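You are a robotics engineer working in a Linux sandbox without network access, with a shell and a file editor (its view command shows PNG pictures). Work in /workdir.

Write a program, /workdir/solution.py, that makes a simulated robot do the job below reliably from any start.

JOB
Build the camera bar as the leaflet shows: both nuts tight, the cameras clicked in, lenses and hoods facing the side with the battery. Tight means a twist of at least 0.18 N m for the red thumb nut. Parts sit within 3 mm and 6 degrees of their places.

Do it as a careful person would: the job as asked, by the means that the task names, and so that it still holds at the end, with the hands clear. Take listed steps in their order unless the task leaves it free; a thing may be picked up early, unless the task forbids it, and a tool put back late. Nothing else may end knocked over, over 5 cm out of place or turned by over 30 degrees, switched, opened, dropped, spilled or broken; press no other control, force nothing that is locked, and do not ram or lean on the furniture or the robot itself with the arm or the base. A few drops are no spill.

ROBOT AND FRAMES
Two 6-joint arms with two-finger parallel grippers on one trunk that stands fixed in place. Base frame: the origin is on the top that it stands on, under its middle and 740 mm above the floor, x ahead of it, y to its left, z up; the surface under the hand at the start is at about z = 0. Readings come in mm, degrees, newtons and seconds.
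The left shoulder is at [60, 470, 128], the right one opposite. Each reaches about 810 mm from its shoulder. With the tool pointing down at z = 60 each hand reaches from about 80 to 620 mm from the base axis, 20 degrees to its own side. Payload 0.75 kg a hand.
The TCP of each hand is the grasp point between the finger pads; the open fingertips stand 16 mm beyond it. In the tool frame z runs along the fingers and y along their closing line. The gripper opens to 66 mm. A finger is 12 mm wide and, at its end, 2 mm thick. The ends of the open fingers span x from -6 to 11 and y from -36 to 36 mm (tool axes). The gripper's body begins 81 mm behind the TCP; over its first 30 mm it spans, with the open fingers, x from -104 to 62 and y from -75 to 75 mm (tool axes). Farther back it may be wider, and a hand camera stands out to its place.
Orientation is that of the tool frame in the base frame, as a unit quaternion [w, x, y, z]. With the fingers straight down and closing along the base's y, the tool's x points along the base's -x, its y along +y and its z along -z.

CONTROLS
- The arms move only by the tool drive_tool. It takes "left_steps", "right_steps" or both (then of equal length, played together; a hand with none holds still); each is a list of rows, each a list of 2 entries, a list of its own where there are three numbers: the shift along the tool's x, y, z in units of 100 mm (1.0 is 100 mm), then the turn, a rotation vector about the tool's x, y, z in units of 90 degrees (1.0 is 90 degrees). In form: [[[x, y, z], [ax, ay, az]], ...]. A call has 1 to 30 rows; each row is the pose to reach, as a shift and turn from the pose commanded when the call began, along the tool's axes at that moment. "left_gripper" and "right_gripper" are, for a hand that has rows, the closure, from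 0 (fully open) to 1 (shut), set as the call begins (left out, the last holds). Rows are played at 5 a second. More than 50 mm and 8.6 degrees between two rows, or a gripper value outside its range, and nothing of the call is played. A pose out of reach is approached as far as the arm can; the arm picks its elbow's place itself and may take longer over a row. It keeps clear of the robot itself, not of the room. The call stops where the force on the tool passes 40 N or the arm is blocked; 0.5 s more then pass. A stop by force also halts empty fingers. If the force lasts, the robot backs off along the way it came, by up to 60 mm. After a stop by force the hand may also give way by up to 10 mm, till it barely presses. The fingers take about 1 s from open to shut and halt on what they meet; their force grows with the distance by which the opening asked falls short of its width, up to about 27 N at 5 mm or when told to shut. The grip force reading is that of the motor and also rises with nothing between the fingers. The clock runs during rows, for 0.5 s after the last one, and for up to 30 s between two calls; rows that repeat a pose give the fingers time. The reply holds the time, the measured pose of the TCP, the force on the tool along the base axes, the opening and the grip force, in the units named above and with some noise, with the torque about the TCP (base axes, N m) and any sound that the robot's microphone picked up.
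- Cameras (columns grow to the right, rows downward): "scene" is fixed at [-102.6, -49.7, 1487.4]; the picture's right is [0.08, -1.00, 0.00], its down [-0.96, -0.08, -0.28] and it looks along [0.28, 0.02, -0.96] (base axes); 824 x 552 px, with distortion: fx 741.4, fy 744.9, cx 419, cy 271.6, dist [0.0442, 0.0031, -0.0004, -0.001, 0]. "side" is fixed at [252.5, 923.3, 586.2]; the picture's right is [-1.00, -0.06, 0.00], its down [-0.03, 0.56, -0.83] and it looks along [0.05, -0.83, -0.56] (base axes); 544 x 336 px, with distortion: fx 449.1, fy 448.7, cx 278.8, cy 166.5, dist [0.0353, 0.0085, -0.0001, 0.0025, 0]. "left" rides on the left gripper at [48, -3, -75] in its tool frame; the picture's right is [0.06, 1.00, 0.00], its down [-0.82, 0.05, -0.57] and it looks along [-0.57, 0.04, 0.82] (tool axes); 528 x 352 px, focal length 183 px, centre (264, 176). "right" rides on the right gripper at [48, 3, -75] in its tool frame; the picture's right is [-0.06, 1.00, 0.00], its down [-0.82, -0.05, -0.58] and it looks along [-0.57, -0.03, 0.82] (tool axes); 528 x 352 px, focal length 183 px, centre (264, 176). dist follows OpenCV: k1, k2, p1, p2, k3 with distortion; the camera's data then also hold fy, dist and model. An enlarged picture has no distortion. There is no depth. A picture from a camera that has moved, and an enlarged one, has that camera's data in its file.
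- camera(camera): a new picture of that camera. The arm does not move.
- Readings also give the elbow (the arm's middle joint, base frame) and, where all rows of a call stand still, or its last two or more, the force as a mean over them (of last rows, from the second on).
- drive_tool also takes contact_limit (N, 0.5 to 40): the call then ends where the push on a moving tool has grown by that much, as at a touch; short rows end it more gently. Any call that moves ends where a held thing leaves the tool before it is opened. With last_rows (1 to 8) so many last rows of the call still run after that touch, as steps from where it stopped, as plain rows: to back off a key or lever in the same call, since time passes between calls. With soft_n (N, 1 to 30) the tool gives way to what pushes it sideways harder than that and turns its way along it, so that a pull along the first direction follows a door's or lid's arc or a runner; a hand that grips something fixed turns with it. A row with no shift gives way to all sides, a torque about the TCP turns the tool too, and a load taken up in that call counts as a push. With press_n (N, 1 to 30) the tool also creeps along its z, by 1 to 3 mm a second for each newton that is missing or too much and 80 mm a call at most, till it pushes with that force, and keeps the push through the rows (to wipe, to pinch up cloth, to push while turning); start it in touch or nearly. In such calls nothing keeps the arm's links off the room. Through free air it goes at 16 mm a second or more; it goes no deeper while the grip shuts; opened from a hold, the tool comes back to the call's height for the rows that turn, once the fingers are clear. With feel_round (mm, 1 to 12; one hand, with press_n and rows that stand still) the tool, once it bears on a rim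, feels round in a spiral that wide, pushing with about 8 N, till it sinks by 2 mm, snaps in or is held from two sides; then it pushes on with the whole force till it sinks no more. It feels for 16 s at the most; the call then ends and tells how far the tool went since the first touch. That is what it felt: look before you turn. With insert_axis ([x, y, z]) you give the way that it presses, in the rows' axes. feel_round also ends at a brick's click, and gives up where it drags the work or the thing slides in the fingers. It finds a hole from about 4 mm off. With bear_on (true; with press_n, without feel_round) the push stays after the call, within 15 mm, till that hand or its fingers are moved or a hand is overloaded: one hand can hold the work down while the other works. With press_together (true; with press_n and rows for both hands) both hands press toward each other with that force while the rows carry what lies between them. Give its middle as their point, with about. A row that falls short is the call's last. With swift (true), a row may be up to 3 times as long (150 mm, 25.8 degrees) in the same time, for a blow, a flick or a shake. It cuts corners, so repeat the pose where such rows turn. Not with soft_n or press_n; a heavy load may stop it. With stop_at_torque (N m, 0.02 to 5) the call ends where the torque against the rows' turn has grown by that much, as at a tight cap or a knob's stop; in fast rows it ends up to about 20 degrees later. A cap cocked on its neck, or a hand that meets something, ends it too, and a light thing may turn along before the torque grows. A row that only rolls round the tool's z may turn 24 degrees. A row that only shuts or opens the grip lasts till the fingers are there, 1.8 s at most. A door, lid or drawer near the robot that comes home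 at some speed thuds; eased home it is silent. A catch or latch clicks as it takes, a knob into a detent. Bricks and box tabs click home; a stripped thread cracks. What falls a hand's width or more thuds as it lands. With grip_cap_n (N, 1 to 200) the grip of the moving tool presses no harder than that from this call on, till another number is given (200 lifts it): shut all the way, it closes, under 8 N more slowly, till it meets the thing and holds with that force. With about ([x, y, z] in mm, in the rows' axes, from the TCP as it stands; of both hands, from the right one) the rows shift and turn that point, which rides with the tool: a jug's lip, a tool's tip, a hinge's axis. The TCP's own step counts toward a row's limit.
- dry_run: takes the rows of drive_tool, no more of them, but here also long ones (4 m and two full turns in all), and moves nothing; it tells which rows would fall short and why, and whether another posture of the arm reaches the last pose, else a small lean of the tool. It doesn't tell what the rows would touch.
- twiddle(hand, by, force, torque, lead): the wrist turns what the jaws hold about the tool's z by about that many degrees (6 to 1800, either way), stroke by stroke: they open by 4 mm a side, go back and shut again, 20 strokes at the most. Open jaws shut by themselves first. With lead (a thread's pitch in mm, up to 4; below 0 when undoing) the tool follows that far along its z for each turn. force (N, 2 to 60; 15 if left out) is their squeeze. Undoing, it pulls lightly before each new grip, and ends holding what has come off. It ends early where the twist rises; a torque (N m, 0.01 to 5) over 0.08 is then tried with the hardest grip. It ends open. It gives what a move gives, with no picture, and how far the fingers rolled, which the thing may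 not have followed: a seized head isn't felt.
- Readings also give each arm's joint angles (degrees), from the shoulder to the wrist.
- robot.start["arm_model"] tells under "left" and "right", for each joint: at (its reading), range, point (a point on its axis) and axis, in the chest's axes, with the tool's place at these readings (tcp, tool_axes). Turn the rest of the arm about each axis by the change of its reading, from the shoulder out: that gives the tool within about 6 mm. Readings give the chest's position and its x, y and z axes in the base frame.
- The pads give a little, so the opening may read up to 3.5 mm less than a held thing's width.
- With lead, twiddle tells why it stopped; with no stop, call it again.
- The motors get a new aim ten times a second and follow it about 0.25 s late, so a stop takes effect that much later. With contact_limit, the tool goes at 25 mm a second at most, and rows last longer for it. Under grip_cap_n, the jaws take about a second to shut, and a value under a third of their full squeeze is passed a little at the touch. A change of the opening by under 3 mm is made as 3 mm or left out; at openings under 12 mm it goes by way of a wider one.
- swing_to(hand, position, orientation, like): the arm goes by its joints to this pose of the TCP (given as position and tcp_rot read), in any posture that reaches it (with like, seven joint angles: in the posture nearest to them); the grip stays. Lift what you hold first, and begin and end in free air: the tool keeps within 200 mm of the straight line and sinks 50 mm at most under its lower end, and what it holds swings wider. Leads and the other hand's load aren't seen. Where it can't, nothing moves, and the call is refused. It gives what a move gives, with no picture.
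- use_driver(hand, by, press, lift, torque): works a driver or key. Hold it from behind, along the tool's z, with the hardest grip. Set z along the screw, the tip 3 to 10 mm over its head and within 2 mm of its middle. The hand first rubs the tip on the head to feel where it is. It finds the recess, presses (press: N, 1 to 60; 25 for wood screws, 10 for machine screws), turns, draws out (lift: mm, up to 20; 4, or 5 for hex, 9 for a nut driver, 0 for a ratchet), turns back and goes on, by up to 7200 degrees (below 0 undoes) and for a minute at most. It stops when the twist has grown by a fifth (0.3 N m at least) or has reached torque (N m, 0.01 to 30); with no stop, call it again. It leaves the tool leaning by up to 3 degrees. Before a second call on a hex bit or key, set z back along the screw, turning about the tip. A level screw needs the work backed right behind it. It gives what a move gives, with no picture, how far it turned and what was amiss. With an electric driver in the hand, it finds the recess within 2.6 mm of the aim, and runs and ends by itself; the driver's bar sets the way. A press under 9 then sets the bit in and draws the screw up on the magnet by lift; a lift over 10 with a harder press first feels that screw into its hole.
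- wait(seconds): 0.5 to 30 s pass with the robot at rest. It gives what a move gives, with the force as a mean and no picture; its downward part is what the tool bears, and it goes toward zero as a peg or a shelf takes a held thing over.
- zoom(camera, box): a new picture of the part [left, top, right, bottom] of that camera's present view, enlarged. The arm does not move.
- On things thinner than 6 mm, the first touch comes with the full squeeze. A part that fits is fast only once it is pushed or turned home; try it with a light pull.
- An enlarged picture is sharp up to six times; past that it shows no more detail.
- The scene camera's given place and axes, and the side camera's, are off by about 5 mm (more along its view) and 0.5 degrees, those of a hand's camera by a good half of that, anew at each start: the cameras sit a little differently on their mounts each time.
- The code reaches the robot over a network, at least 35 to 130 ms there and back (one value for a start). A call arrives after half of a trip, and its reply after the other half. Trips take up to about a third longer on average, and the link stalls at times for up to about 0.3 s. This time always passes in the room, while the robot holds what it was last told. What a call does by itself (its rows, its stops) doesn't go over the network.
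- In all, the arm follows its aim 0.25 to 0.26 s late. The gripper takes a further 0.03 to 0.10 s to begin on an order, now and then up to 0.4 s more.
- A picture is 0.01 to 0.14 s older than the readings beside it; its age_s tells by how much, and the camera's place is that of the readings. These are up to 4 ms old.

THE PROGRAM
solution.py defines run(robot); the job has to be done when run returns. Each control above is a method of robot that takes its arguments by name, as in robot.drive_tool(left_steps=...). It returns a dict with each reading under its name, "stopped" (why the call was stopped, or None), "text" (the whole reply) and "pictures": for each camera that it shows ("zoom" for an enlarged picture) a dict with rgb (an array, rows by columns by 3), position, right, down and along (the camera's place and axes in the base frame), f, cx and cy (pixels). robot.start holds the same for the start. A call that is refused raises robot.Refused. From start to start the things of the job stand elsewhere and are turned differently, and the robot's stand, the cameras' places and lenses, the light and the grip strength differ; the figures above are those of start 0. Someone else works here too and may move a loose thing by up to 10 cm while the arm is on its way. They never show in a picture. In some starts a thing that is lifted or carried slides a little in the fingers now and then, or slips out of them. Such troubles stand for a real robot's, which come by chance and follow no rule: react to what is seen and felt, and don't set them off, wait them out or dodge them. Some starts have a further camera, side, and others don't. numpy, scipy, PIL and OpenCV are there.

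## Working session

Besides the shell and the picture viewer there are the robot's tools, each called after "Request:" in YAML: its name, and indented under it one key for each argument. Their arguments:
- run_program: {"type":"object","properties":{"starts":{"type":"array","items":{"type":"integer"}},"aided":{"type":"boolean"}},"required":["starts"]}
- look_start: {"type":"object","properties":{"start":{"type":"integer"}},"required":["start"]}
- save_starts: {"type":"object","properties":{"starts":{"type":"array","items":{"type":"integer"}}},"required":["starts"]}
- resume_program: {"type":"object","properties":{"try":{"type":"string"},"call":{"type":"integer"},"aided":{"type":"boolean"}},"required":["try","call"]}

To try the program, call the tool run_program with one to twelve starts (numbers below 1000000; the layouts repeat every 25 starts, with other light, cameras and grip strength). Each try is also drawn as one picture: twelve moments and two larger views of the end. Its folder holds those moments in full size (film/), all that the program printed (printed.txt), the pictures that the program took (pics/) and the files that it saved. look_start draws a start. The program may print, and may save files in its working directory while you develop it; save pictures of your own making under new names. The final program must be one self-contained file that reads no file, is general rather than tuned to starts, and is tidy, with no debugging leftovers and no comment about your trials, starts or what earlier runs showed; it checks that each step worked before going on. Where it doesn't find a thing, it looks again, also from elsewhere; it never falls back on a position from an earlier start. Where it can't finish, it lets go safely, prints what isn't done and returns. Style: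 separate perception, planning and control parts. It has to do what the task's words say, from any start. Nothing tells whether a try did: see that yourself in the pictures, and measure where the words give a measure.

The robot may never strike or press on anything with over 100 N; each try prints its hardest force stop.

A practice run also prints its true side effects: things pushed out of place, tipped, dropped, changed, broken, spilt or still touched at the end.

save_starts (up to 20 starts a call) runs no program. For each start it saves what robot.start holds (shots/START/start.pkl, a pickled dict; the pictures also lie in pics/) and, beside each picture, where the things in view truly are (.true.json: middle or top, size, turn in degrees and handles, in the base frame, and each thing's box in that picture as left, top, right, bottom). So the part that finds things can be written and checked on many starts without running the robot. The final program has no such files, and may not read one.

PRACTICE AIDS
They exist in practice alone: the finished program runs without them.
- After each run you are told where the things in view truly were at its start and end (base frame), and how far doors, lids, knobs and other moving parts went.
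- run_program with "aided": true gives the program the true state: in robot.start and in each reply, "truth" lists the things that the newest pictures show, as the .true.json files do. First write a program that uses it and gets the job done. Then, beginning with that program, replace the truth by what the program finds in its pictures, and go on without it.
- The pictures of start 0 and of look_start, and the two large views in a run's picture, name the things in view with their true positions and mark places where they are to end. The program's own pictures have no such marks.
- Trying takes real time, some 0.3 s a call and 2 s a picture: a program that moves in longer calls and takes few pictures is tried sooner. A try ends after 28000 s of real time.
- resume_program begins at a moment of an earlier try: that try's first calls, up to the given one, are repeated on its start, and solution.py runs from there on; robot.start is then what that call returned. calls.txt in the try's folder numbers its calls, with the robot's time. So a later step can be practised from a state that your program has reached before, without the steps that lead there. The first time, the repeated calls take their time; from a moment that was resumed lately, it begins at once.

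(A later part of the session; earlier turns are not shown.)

```bash
cd /workdir && cat src/a_geometry.py src/b_parts.py
```

```text
"""Builds the camera bar with two arms.

Lengths are in mm, angles in degrees unless a name says otherwise, poses are 4 x 4 matrices.
The file has five parts: geometry, perception, planning, control and the job itself.
"""
import contextlib
import copy
import itertools

import cv2
import numpy as np
from scipy.sparse.csgraph import dijkstra
from scipy.spatial import ConvexHull
from scipy.spatial.transform import Rotation

HANDS = ("left", "right")
X, Y, Z = np.eye(3)


class Failure(Exception):
    """A step that cannot be done."""


class Mishap(Exception):
    """Something that did not go as planned, and that a fresh look and another try may mend."""


# ======================================================================================
# GEOMETRY: poses
# ======================================================================================

def unit(v):
    v = np.asarray(v, float)
    return v / np.maximum(np.linalg.norm(v, axis=-1, keepdims=True), 1e-12)


def shift(x=0.0, y=0.0, z=0.0):
    pose = np.eye(4)
    pose[:3, 3] = x, y, z
    return pose


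def turn(axis, degrees):
    """A turn about the x (0), y (1) or z (2) axis."""
    c, s = np.cos(np.radians(degrees)), np.sin(np.radians(degrees))
    i, j = (axis + 1) % 3, (axis + 2) % 3
    pose = np.eye(4)
    pose[i, i], pose[i, j], pose[j, i], pose[j, j] = c, -s, s, c
    return pose


def frame(rotation, position):
    pose = np.zeros(np.broadcast_shapes(np.shape(rotation)[:-2], np.shape(position)[:-1]) + (4, 4))
    pose[..., :3, :3], pose[..., :3, 3], pose[..., 3, 3] = rotation, position, 1.0
    return pose


def inverse(pose):
    back = np.swapaxes(pose[..., :3, :3], -1, -2)
    return frame(back, -(back @ pose[..., :3, 3:])[..., 0])


def apply(pose, points):
    return np.asarray(points, float) @ pose[:3, :3].T + pose[:3, 3]


def rotation_vector(matrix):
    return np.degrees(Rotation.from_matrix(matrix[:3, :3]).as_rotvec())


def nudged(pose, twist):
    """The pose shifted by twist[:3] and turned about its origin by twist[3:], in its parent's axes."""
    spin = cv2.Rodrigues(np.radians(np.asarray(twist[3:], float)))[0]
    return frame(spin @ pose[:3, :3], pose[:3, 3] + twist[:3])


def twist_between(a, b):
    """The twist for which nudged(a, twist) is b."""
    return np.r_[b[:3, 3] - a[:3, 3], rotation_vector(b[:3, :3] @ a[:3, :3].T)]


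def gap_between(a, b):
    """Distance and angle between two poses."""
    twist = twist_between(a, b)
    return np.linalg.norm(twist[:3]), np.linalg.norm(twist[3:])


def is_near(a, b, distance, angle):
    """Whether two poses are less than a distance and an angle apart."""
    return bool(np.less(gap_between(a, b), (distance, angle)).all())


def doubt_of(*spreads):
    """The covariance of a twist with these spreads along and about the base's axes."""
    return np.diag(np.square(spreads, dtype=float))


def doubt_in(pose, *spreads):
    """The covariance of a twist with these spreads along and about the pose's own axes."""
    axes = np.kron(np.eye(2), pose[:3, :3])
    return axes @ doubt_of(*spreads) @ axes.T


def yaw_of(pose):
    return np.degrees(np.arctan2(pose[1, 0], pose[0, 0]))


def tilt_between(a, b):
    """The angle between two directions."""
    return np.degrees(np.arccos(np.clip(unit(a) @ unit(b), -1.0, 1.0)))


# ======================================================================================
# GEOMETRY: shapes
# ======================================================================================

class Shape:
    """A rigid thing: convex solids, which hide and obstruct, and the edges that a picture shows.

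    An edge runs from a to b between the faces with the outward normals n1 and n2. A rounded edge
    is given by the axis of its rounding and the radius; one without normals is a rod.
    """

    def __init__(self):
        self.solids, self.corners, self._edges, self._table = [], [], [], None

    def solid(self, points):
        points = np.asarray(points, float)
        planes = ConvexHull(points).equations
        self.solids.append(planes[np.unique(planes.round(4), axis=0, return_index=True)[1]])
        self.corners.append(points)
        return self

    def edge(self, a, b, n1, n2, radius=0.0, weight=1.0):
        self._edges.append(np.r_[a, b, n1, n2, radius, weight])
        return self

    def block(self, low, high):
        return self.solid(list(itertools.product(*zip(low, high))))

    def outline(self, low, high, radius=0.0, corner=0.0, inward=False, top=1.0, sides=1.0, bottom=0.5):
        """The edges of a box, or of a box-shaped hole; corner is the radius of its upright edges."""
        low, high = np.array(low, float), np.array(high, float)
        sign = -1.0 if inward else 1.0
        corner = max(corner, radius)
        for axis in range(3):
            i, j = [k for k in range(3) if k != axis]
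            for si, sj in itertools.product((-1, 1), repeat=2):
                weight = sides if axis == 2 else top if sj > 0 else bottom
                if not weight:
                    continue
                rounding = corner if axis == 2 else radius
                a, b = low.copy(), high.copy()
                a[axis] += radius if axis == 2 else corner
                b[axis] -= radius if axis == 2 else corner
                a[i] = b[i] = (high[i] if si > 0 else low[i]) - sign * si * rounding
                a[j] = b[j] = (high[j] if sj > 0 else low[j]) - (sign if axis == 2 else 1) * sj * rounding
                n2 = np.eye(3)[j] * (sign * sj if axis == 2 else 1 if inward else sj)
                self.edge(a, b, np.eye(3)[i] * sign * si, n2, rounding, weight)
        return self

    def box(self, low, high, radius=0.0, corner=0.0, **weights):
        inset = 0.3 * np.array([max(corner, radius), max(corner, radius), radius])
        self.block(np.add(low, inset), np.subtract(high, inset))
        return self.outline(low, high, radius, corner, **weights)

    def fence(self, middle, inner, outer, z0, z1, radius=0.0, corner=0.0, bottom=0.5):
        """Four walls round an opening; inner and outer are their half sizes."""
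        (x, y), (a, b), (c, d) = middle, inner, outer
        c0, d0 = c - 0.3 * corner, d - 0.3 * corner
        for s in (-1, 1):
            self.block((x + s * a, y - d0, z0), (x + s * c0, y + d0, z1))
            self.block((x - c0, y + s * b, z0), (x + c0, y + s * d0, z1))
        self.outline((x - c, y - d, z0), (x + c, y + d, z1), radius, corner, bottom=bottom)
        return self.outline((x - a, y - b, z0), (x + a, y + b, z1), inward=True, sides=0, bottom=0.5)

    def ring(self, middle, radius, normal=Z, inward=False, weight=1.0, count=12):
        normal = np.asarray(normal, float)
        u = unit(np.cross(normal, X if abs(normal[0]) < 0.9 else Y))
        v = np.cross(normal, u)
        half = radius * np.pi / count * 0.8
        for angle in np.arange(count) * 2 * np.pi / count:
            out = np.cos(angle) * u + np.sin(angle) * v
            along, point = np.cross(normal, out) * half, middle + radius * out
            self.edge(point - along, point + along, -out if inward else out, normal, 0.0, weight)
        return self

    def rod(self, x, y, radius, z0, z1, weight=1.0):
        angles = np.arange(8) * np.pi / 4
        self.solid([(x + 0.97 * radius * np.cos(a), y + 0.97 * radius * np.sin(a), z)
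                    for a in angles for z in (z0, z1)])
        return self.edge((x, y, z0), (x, y, z1), (0, 0, 0), (0, 0, 0), radius, weight)

    def add(self, other, pose):
        """Takes in another shape at a pose."""
        self.solids += [planes @ inverse(pose) for planes in other.solids]
        self.corners += [apply(pose, points) for points in other.corners]
        for row in other.edges:
            self.edge(*apply(pose, row[:6].reshape(2, 3)), *row[6:12].reshape(2, 3) @ pose[:3, :3].T, *row[12:])
        return self

    @property
    def edges(self):
        if self._table is None:
            self._table = np.array(self._edges).reshape(-1, 14)
        return self._table

    @property
    def points(self):
        return np.vstack(self.corners)

    def hides(self, eye, points):
        """Which of the points cannot be seen from the eye; both are in the shape's frame."""
        hidden = np.zeros(len(points), bool)
        rays = points - eye
        for planes in self.solids:
            start = planes[:, :3] @ eye + planes[:, 3]
            slope = rays @ planes[:, :3].T
            slope[np.abs(slope) < 1e-9] = 1e-9
            reach = -start / slope
            enter = np.where(slope < 0, reach, 0.0).max(axis=1)
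            leave = np.where(slope > 0, reach, 1.0).min(axis=1)
            hidden |= np.maximum(enter, 0.0) < np.minimum(leave, 1.0)
        return hidden


class Boxes:
    """Oriented boxes that stand for a body in tests for collisions; the poses may have leading axes."""

    def __init__(self, poses, halves):
        self.poses, self.halves = poses, halves

    @classmethod
    def between(cls, *spans, margin=0.0):
        """Boxes from (low corner, high corner) pairs, grown by the margin."""
        spans = np.array(spans, float)
        return cls(np.array([shift(*middle) for middle in spans.mean(axis=1)]),
                   np.abs(spans[:, 1] - spans[:, 0]) / 2 + margin)

    @classmethod
    def join(cls, *groups):
        return cls(np.concatenate([g.poses for g in groups], axis=-3), np.concatenate([g.halves for g in groups]))

    def at(self, pose):
        return Boxes(pose[..., None, :, :] @ self.poses, self.halves)

    def __getitem__(self, which):
        return Boxes(self.poses[which], self.halves[which])

    def grown(self, margin):
        return Boxes(self.poses, self.halves + margin)

    def above(self, z):
        """Those of the boxes that reach higher than z."""
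        return self[self.poses[:, 2, 3] + (np.abs(self.poses[:, 2, :3]) * self.halves).sum(axis=1) > z]

    def shape(self):
        shape, signs = Shape(), np.array(list(itertools.product((-1, 1), repeat=3)))
        for pose, half in zip(self.poses, self.halves):
            shape.solid(apply(pose, signs * half))
        return shape

    def clearance(self, fixed, enough=30.0):
        """For each placing of these boxes, a lower bound of their distance from the fixed ones, up to enough."""
        poses = self.poses.reshape((-1,) + self.poses.shape[-3:])
        result = np.full(len(poses), enough)
        reach = np.einsum("nkij,kj->nki", np.abs(poses[..., :3, :3]), self.halves) + enough
        low, high = poses[..., :3, 3] - reach, poses[..., :3, 3] + reach
        for pose, half in zip(fixed.poses, fixed.halves):
            extent = np.abs(pose[:3, :3]) @ half
            n, k = np.nonzero(((low < pose[:3, 3] + extent) & (high > pose[:3, 3] - extent)).all(axis=-1))
            if len(n):
                np.minimum.at(result, n, self._apart(inverse(pose) @ poses[n, k], half, self.halves[k]))
        return result.reshape(self.poses.shape[:-3])

    @staticmethod
    def _apart(poses, a, b):
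        """The widest gap along any separating axis between an unturned box a and boxes b at the poses."""
        r, t = poses[:, :3, :3], poses[:, :3, 3]
        size = np.abs(r)
        faces = np.maximum(np.abs(t) - a - np.einsum("nij,nj->ni", size, b),
                           np.abs(np.einsum("nij,ni->nj", r, t)) - b - a @ size)
        i, j = [1, 2, 0], [2, 0, 1]
        edges = (np.abs(t[:, j, None] * r[:, i] - t[:, i, None] * r[:, j])
                 - a[i, None] * size[:, j] - a[j, None] * size[:, i]
                 - b[:, None, i] * size[:, :, j] - b[:, None, j] * size[:, :, i])
        edges = np.where(size < 0.999, edges / np.sqrt(np.maximum(1 - r ** 2, 1e-6)), -np.inf)
        return np.maximum(faces.max(axis=1), edges.max(axis=(1, 2)))


# ======================================================================================
# GEOMETRY: the arms
# ======================================================================================

class Kinematics:
    """One arm: waist, shoulder, elbow, forearm roll, wrist pitch and tool roll."""

    UPPER_ARM, FOREARM, HAND = np.array([59.55, 0.0, 300.0]), 300.0, 199.7
    LINK_TO_TOOL = np.array([[0.0, 0.0, 1.0], [0.0, 1.0, 0.0], [-1.0, 0.0, 0.0]])
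    LOW = np.array([-150.0, -60.0, 22.0, -110.0, 8.0, -166.0])
    HIGH = np.array([150.0, 66.0, 160.0, 110.0, 119.0, 166.0])
    UPPER_BOXES = Boxes.between(((-35, -58, 70), (35, 58, 260)), ((-35, -58, 260), (90, 58, 335)))
    FORE_BOXES = Boxes.between(((-35, -58, -35), (110, 58, 35)), ((110, -42, -42), (335, 42, 42)))
    BASE_BOXES = Boxes.join(*(Boxes.between(((-104, -43, 0), (104, 43, 24)), ((-66, -28, 0), (66, 28, 165)))
                              .at(turn(2, angle)) for angle in (0, 45, 90, 135)))

    def __init__(self, hand, start):
        model = start["arm_model"][hand]
        self.hand = hand
        self.shoulder = shift(*np.array(start["chest position"]).round() + model["point"][1])
        sense = np.sign(model["axis"][0][2])
        self.senses = np.array([sense, 1, 1, sense, 1, sense])

    def joints(self, reading):
        """The joint angles that agree best with the rounded readings of the joints and of the tool's pose."""
        rounded = np.array(reading[self.hand + "_joint angles"])[[0, 1, 3, 4, 5, 6]] * self.senses
        spin = Rotation.from_quat(np.roll(reading[self.hand + "_tcp_rot"], -1)).as_matrix()
        miss = twist_between(self.forward(rounded), frame(spin, reading[self.hand + "_position"]))
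        jacobian, noise = self.jacobian(rounded), np.diag([0.09] * 3 + [0.04] * 3) / 0.03
        return rounded + jacobian.T @ np.linalg.solve(jacobian @ jacobian.T + noise ** 2, miss)

    def jacobian(self, q, point=(0, 0, 0)):
        """The twist at a point of the tool for a degree of each joint."""
        here, *moved = self.forward(q + 0.01 * np.eye(7, 6, -1)) @ shift(*point)
        return np.array([twist_between(here, pose) for pose in moved]).T / 0.01

    @staticmethod
    def _spin(axis, degrees):
        c, s = np.cos(np.radians(degrees)), np.sin(np.radians(degrees))
        i, j = (axis + 1) % 3, (axis + 2) % 3
        matrix = np.zeros(np.shape(degrees) + (3, 3))
        matrix[..., axis, axis] = 1
        matrix[..., i, i], matrix[..., i, j], matrix[..., j, i], matrix[..., j, j] = c, -s, s, c
        return matrix

    def links(self, q):
        """The poses of the upper arm, the forearm and the tool, for any array of joint angles."""
        q = np.asarray(q, float)
        upper = self.shoulder[:3, :3] @ self._spin(2, q[..., 0]) @ self._spin(1, q[..., 1])
        fore = upper @ self._spin(1, q[..., 2] - 90)
        tool = fore @ self._spin(0, q[..., 3]) @ self._spin(1, q[..., 4]) @ self._spin(0, q[..., 5]) @ self.LINK_TO_TOOL
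        elbow = self.shoulder[:3, 3] + upper @ self.UPPER_ARM
        tcp = elbow + fore[..., 0] * self.FOREARM + tool[..., 2] * self.HAND
        return frame(upper, self.shoulder[:3, 3]), frame(fore, elbow), frame(tool, tcp)

    def forward(self, q):
< truncated lines 347-363 >
..., 20.0, upper + fore - 1e-6)
        rise = np.degrees(np.arctan2(wrist[..., 2], np.hypot(wrist[..., 0], wrist[..., 1])))
        waist = np.degrees(np.arctan2(wrist[..., 1], wrist[..., 0]))
        shoulder = 90 - rise - crook - np.degrees(np.arccos((upper ** 2 + span ** 2 - fore ** 2) / (2 * upper * span)))
        elbow = 180 + crook - np.degrees(np.arccos((upper ** 2 + fore ** 2 - span ** 2) / (2 * upper * fore)))
        forearm = self._spin(2, waist) @ self._spin(1, shoulder + elbow - 90)
        m = np.swapaxes(forearm, -1, -2) @ tool[..., :3, :3] @ self.LINK_TO_TOOL.T
        hand = np.degrees([np.arctan2(m[..., 1, 0], -m[..., 2, 0]), np.arccos(np.clip(m[..., 0, 0], -1, 1)),
                           np.arctan2(m[..., 0, 1], m[..., 0, 2])])
        return np.stack([waist, shoulder, elbow, *hand], axis=-1)

    def out(self, q):
        """How far the wrist stands out from the waist's axis."""
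        upper, fore = np.radians(q[..., 1]), np.radians(q[..., 1] + q[..., 2])
        return self.UPPER_ARM[0] * np.cos(upper) + self.UPPER_ARM[2] * np.sin(upper) + self.FOREARM * np.sin(fore)

    def room(self, q):
        """How many degrees are left to a joint's limit, or till the wrist is over the waist; not below zero in use."""
        return np.minimum(np.minimum(q - self.LOW, self.HIGH - q).min(axis=-1), (self.out(q) - 70) / 4)


# ======================================================================================
# GEOMETRY: the parts, with z up as they are built in, x along the rail and -y to the front
# ======================================================================================

def foot_shape():
    shape = Shape().box((-125, -66, 0), (125, 66, 14), radius=1.6, corner=8.4)
    for x in STUD_X:
        shape.fence((x, RAIL_Y), (10.6, 10.6), (15.3, 15.3), 14, 40, 0.5, 1.7)
    shape.fence((-60, -30), (50.9, 14.9), (53.55, 17.55), 14, 28, 0.1, 1.0)
    return shape.fence((60, -28), (45.9, 25.9), (48.55, 28.55), 14, 24, 0.1, 1.0)


def stud_shape(bottom=100):
    return Shape().rod(0, 0, 2.95, bottom, 125.3).ring(126 * Z, 2.3, count=8)


def rail_shape():
    shape = Shape().box((-134, -18, 0), (134, 18, 12), corner=4)
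    for x in PEG_X:
        shape.box((x - 6.9, -6.9, 12), (x + 6.9, 6.9, 21), radius=0.3)
    for x in STUD_X:
        shape.ring(x * X + 12 * Z, 3.4, inward=True, count=8).ring(x * X, 3.4, -Z, inward=True, count=8)
    return shape


def nut_shape():
    shape = Shape().rod(0, 0, 13, 6, 14).rod(0, 0, 7.5, 0, 6, weight=0.5)
    shape.ring(15 * Z, 12.15, weight=0.6).ring(6 * Z, 12.95, -Z, weight=0.6).ring(0 * Z, 7.5, -Z, weight=0.5)
    return shape.ring(15 * Z, 3.2, inward=True, count=8, weight=2).ring(0 * Z, 3.2, -Z, True, count=8, weight=2)


def cradle_shape():
    shape = Shape().outline((-29.4, -17.4, 0), (29.4, 17.4, 20), radius=0.3, corner=2.2)
    for low, high in (((26.8, -16.8, 0), (28.8, 16.8, 20)), ((-28.8, 14.75, 0), (28.8, 16.8, 20)),
                      ((7.45, -16.8, 0), (28.8, 16.8, 11)), ((-28.8, 7.45, 0), (28.8, 16.8, 11))):
        shape.block(low, high).block(np.multiply(low, (-1, -1, 1)), np.multiply(high, (-1, -1, 1)))
    shape.outline((-26.8, -14.75, 11), (26.8, 14.75, 20), inward=True, sides=0)
    shape.outline((-7.45, -7.45, 0), (7.45, 7.45, 11), inward=True, sides=0, bottom=0)
    for side in (X, -X, Y, -Y):
        along = np.cross(Z, side)
        shape.edge(7.45 * (side - along), 7.45 * (side + along), -side, -Z)
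    return shape


def camera_shape(lenses=True):
    shape = Shape().box((-26, -14, 0), (26, 14, 62), radius=4.5, bottom=1.0)
    for x, z, radius in LENSES if lenses else ():
        shape.ring(np.array([x, -14.3, z]), radius - 1.0, -Y, inward=True, weight=1.5)
    return shape


def hood_shape():
    a, b, wall, roof = 29.4, 24.75, 2.5, 24.8
    shape = Shape().box((-a, -b, roof), (a, b, 27), bottom=0, sides=0).block((-a, b - wall, 0), (a, b, roof))
    shape.edge((wall - a, -b, roof), (a - wall, -b, roof), -Y, -Z).edge((-a, b, 0), (a, b, 0), Y, -Z)
    shape.edge((wall - a, b - wall, 0), (a - wall, b - wall, 0), -Y, -Z)
    for side in (-1, 1):
        outer, inner = side * a, side * (a - wall)
        shape.block((outer, -b, 0), (inner, b, roof))
        shape.edge((outer, -b, 0), (outer, b, 0), side * X, -Z)
        shape.edge((inner, -b, 0), (inner, b - wall, 0), -side * X, -Z)
        shape.edge((outer, -b, 0), (outer, -b, 27), side * X, -Y).edge((outer, b, 0), (outer, b, 27), side * X, Y)
        shape.edge((inner, -b, 0), (inner, -b, roof), -side * X, -Y)
    return shape


def tray_shape():
    shape = Shape().block((-138, -143, 0), (138, 143, TRAY_FLOOR - 1))
    return shape.fence((0, 0), (136, 141), (140, 145), TRAY_FLOOR, 14, radius=1.5, corner=6)


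def leaflet_shape():
    lean = shift(z=6) @ turn(1, 30.5)
    shape = Shape().solid(apply(lean, list(itertools.product((0, 3), (-210, 210), (0, 297)))))
    for a, b, out in (((0, -210, 0), (0, 210, 0), -Z), ((0, -210, 297), (0, 210, 297), Z),
                      ((0, -210, 0), (0, -210, 297), -Y), ((0, 210, 0), (0, 210, 297), Y)):
        shape.edge(apply(lean, a), apply(lean, b), -lean[:3, 0], lean[:3, :3] @ out)
    return shape.block((20, -210, 0), (190, 210, 4))


def leaflet_boxes():
    sheet = Boxes.between(((-2, -214, 0), (30, 214, 299))).at(shift(z=6) @ turn(1, 30.5))
    return Boxes.join(sheet, Boxes.between(((40, -214, 0), (195, 214, 60)), ((100, -150, 0), (195, 150, 170))))


def finger_shape(opening):
    """Both fingers in the tool's frame, a little larger than they are, for what they hide."""
    shape = Shape()
    outline = [(-6.5, 17.5, -1.2, 3.5), (10, 17.5, -1.2, 3.5), (-22, -25, 2, 23), (22, -25, 2, 23),
               (-32, -50, 4, 29), (31, -48, 4, 29), (-24, -72, 4, 29), (24, -72, 4, 29)]
    for side in (-1, 1):
        shape.solid([(x, side * (opening / 2 + y), z) for x, z, *faces in outline for y in faces])
    return shape


def gripper_boxes(opening):
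    """The fingers, the bar that carries them, the motor, the cameras and the wrist in the tool's frame."""
    slices = ((-6, 9.5, 0, 4.5, 11, 16), (-8, 11, 0.5, 7, 6, 11), (-10, 12, 1, 10, 0, 6), (-14, 15, 1.5, 15, -10, 0),
              (-18, 18, 2.5, 20, -20, -10), (-24, 24, 3.5, 26.5, -35, -20), (-30, 30, 5, 27, -62, -35),
              (-22, 21, 5, 27, -71, -62))
    fingers = [((x0, side * (opening / 2 + inner), z0), (x1, side * (opening / 2 + outer), z1))
               for side in (-1, 1) for x0, x1, inner, outer, z0, z1 in slices]
    return Boxes.between(*fingers, ((-22, -76, -96), (20, 76, -71)), ((-30, -54, -116), (26, 54, -80)),
                         ((-40, -38, -133), (28, 38, -85)), ((-113, -24, -141), (-38, 24, -94)),
                         ((20, -10, -92), (63, 10, -70)), ((-32, -32, -225), (32, 32, -133)))


RAIL_Y, STUD_X, PEG_X, TRAY_FLOOR = 36.0, (-56.0, 56.0), (-110.0, 0.0, 110.0), 4.0
LENSES = ((-7.0, 36.0, 10.0), (13.0, 44.0, 5.5), (13.0, 30.0, 5.5))
HALF_TURN = [np.eye(4), turn(2, 180)]
QUARTER_TURNS = [turn(2, angle) for angle in (0, 90, 180, 270)]
LYING = {"up": np.eye(4), "front": turn(0, 90), "back": turn(0, -90), "over": turn(0, 180),
         "left": turn(1, -90), "right": turn(1, 90)}

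# Redness, blueness, their spread, and by how much a thing of the colour is at least lighter than what is round it.
COLOURS = {"grey": (0.0, 0.0, 0.13, -9), "dark": (0.0, 0.02, 0.13, -9), "white": (0.0, 0.0, 0.11, 0.35),
           "metal": (0.0, 0.03, 0.11, 0.3), "cork": (0.1, -0.17, 0.13, -9), "orange": (0.52, -0.68, 0.24, -9),
           "red": (0.75, -0.1, 0.36, -9), "blue": (-0.52, 0.6, 0.36, -9), "green": (-0.48, -0.22, 0.27, -9)}
# The ranges of redness, blueness and lightness against what is round it that a colour has in a hand's close view.
ANY, GREYISH = (-9, 9), ((-0.2, 0.27), (-0.35, 0.25))
CLOSE_COLOURS = {"dark": (*GREYISH, (-9, 0.3)), "white": (*GREYISH, (0, 9)), "metal": (*GREYISH, (0.05, 9)),
                 "orange": ((0.3, 9), (-9, -0.35), ANY), "red": ((0.33, 9), (-0.55, 9), ANY),
                 "green": ((-9, -0.05), (-9, 0), ANY), "blue": ((-9, 0.1), (-0.15, 9), ANY)}


class Kind:
    """A kind of thing: its looks, the turns that leave it the same, how it can lie and the room it takes.

    rests names the ways to lie, so many usual ones first; spans are its boxes' corners, if one box is too coarse.
    lookalikes are the turns that only its spots tell apart: (point, normal) pairs where it lacks its colour.
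    """

    def __init__(self, name, shape, colour, count, symmetries, rests=("up",), spans=None, lookalikes=(), spots=(),
                 usual=1):
        self.name, self.shape, self.colour, self.count, self.symmetries = name, shape, colour, count, symmetries
        self.spots, self.usual = np.array(spots, float).reshape(-1, 2, 3), usual
        edges = shape.edges
        reach = edges[:, 12:13] * (1 - np.abs(unit(edges[:, 3:6] - edges[:, :3])))
        ends = np.vstack([edges[:, k:k + 3] + side * reach for k in (0, 3) for side in (-1, 1)] + [shape.points])
        self.low, self.high = ends.min(axis=0), ends.max(axis=0)
        self.middle, self.size = (self.low + self.high) / 2, self.high - self.low
        self.boxes = spans if isinstance(spans, Boxes) else Boxes.between(*(spans or [(self.low, self.high)]))
        self.rests = {way: shift(z=self.height(LYING[way]) / 2) @ LYING[way] @ shift(*-self.middle) for way in rests}
        self.lookalikes = [np.eye(4)] + [self.about_middle(turn(axis, 180)) for axis in lookalikes]

    def about_middle(self, spin):
        return shift(*self.middle) @ spin @ shift(*-self.middle)

    def height(self, pose):
        return np.abs(pose[2, :3]) @ self.size

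    def resting(self, rest, x, y, z, yaw):
        """The pose of the thing lying on the level z with its middle over (x, y)."""
        return shift(x, y, z) @ turn(2, yaw) @ self.rests[rest]

    def levelled(self, pose, z):
        """The nearest pose at which the thing lies flat on the level z."""
        up = np.eye(3)[np.abs(pose[2, :3]).argmax()]
        up = pose[:3, :3] @ up * np.sign(pose[2, :3] @ up)
        flat = frame(cv2.Rodrigues(unit(np.cross(up, Z)) * np.radians(tilt_between(up, Z)))[0] @ pose[:3, :3], 0.0)
        return shift(*apply(pose, self.middle)[:2], z + self.height(flat) / 2) @ flat @ shift(*-self.middle)

    def alike(self, pose, other):
        """Of the poses that look like this one, the nearest to the other."""
        return max((pose @ s for s in self.symmetries), key=lambda p: np.trace(p[:3, :3].T @ other[:3, :3]))


FOOT = Kind("foot", foot_shape(), "grey", 1, [np.eye(4)], spans=[
    ((-125, -66, 0), (125, 66, 14)), ((-113.6, -47.6, 14), (-6.4, -12.4, 28)), ((11.4, -56.6, 14), (108.6, 0.6, 24)),
    *(((x - 15.3, RAIL_Y - 15.3, 14), (x + 15.3, RAIL_Y + 15.3, 40)) for x in STUD_X)])
TRAY = Kind("tray", tray_shape(), "cork", 2, HALF_TURN, spans=[
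    ((-140, -145, 0), (140, 145, TRAY_FLOOR)), *(((136 * s, -145, 0), (140 * s, 145, 15)) for s in (-1, 1)),
    *(((-140, 141 * s, 0), (140, 145 * s, 15)) for s in (-1, 1))])
LEAFLET = Kind("leaflet", leaflet_shape(), "paper", 1, [np.eye(4)], spans=leaflet_boxes())
HOLDER = Kind("holder", Shape().fence((0, 0), (11, 11), (15, 15), 0, 24), "cork", 2, QUARTER_TURNS)
UPRIGHT = Kind("upright", stud_shape().box((-10, -10, 0), (10, 10, 100), radius=0.3), "metal", 2, QUARTER_TURNS,
               ["up", "front"], [((-10, -10, 0), (10, 10, 100)), ((-3, -3, 100), (3, 3, 126))])
RAIL = Kind("rail", rail_shape(), "dark", 1, HALF_TURN, ["up", "front", "over"],
            [((-134, -18, 0), (134, 18, 12)), *(((x - 7, -7, 12), (x + 7, 7, 21)) for x in PEG_X)])
NUT = Kind("nut", nut_shape(), "red", 2, [turn(2, angle) for angle in range(0, 360, 15)], ["up", "over", "front"],
           Boxes.join(*(Boxes.between(((-12.6, -5.3, 0), (12.6, 5.3, 15))).at(turn(2, a)) for a in (0, 45, 90, 135))))
CRADLE = Kind("cradle", cradle_shape(), "dark", 3, HALF_TURN, ["up", "over", "front", "left"])
CAMERA = Kind("camera", camera_shape(False), "white", 3, [np.eye(4)], ["front", "up", "left"], lookalikes=(0, 1, 2),
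              spots=[((x, -14, z), -Y) for x, z, _ in LENSES], usual=3)
HOOD = Kind("hood", hood_shape(), "orange", 3, [np.eye(4)], ["up", "over", "back", "front", "left", "right"],
            lookalikes=(2,), spots=[((x, -24.75, 8), -Y) for x in (-12, 0, 12)])
BATTERY = Kind("battery", Shape().box((-50, -14, 0), (50, 14, 64), radius=4.8), "blue", 1, [np.eye(4)],
               ["up", "front", "back", "left"], lookalikes=(2,), spots=[((x, 14, 40), Y) for x in (-25, 0, 25)])
RECORDER = Kind("recorder", Shape().box((-45, -25, 0), (45, 25, 28), radius=2.5), "green", 1, HALF_TURN,
                ["up", "front", "left"])
# What tells the ends of a kind apart, and the length of the body that is much the same both ways round.
ENDS = {UPRIGHT: (stud_shape(), 100.0), NUT: (Shape().ring(0 * Z, 7.5, -Z), 15.0)}
PARTS = [RAIL, HOOD, BATTERY, RECORDER, NUT, CRADLE, CAMERA, UPRIGHT]


class Step:
    """One step of the leaflet: a kind of part, its place in the foot's frame and the steps whose parts carry it.

    depth is how far it goes down from where it first meets them, and proud how far it stays up till it is screwed
    or clicked home. entry is its pose in the place's frame when it is let go, and snug how far it is drawn to the
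    front, against a wall, on its way down. lean is how far the hand may be from upright, and gate how far in front
    of the place it comes down and leaves again. thing is the part once it sits there, turns how far it has been
    screwed on, and fast tells that it is home.
    """

    def __init__(self, kind, place, depth, carriers=(), proud=0.0, entry=np.eye(4), snug=0.0, lean=50.0, gate=0.0):
        self.kind, self.place, self.depth, self.carriers = kind, place, depth, list(carriers)
        self.proud, self.entry, self.snug, self.lean, self.gate = proud, entry, snug, lean, gate
        self.thing, self.turns, self.fast = None, 0.0, False


def leaflet_steps():
    """The steps in their order. The finished bar is in the hand's way for the last two, which go in tipped forward."""
    uprights = [Step(UPRIGHT, shift(x, RAIL_Y, 14), 26) for x in STUD_X]
    rail = Step(RAIL, shift(0, RAIL_Y, 114), 26, uprights)
    nuts = [Step(NUT, shift(x, RAIL_Y, 126), 14, [upright], proud=6, lean=16) for x, upright in zip(STUD_X, uprights)]
    cradles = [Step(CRADLE, shift(x, RAIL_Y, 126), 9, [rail]) for x in PEG_X]
    cameras = [Step(CAMERA, cradle.place @ shift(z=11), 9, [cradle], proud=2) for cradle in cradles]
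    hoods = [Step(HOOD, camera.place @ shift(0, -7.6, 37.2), 25, [camera], snug=1) for camera in cameras]
    recorder = Step(RECORDER, shift(60, -28, 14), 10, entry=shift(y=-21.5) @ turn(0, 19) @ shift(y=25))
    battery = Step(BATTERY, shift(-60, -30, 14), 10, entry=shift(0, -11.5, 4) @ turn(0, 14) @ shift(y=14),
                   snug=2.5, lean=62, gate=30)
    return [*uprights, rail, *nuts, *cradles, *cameras, *hoods, recorder, battery]
```

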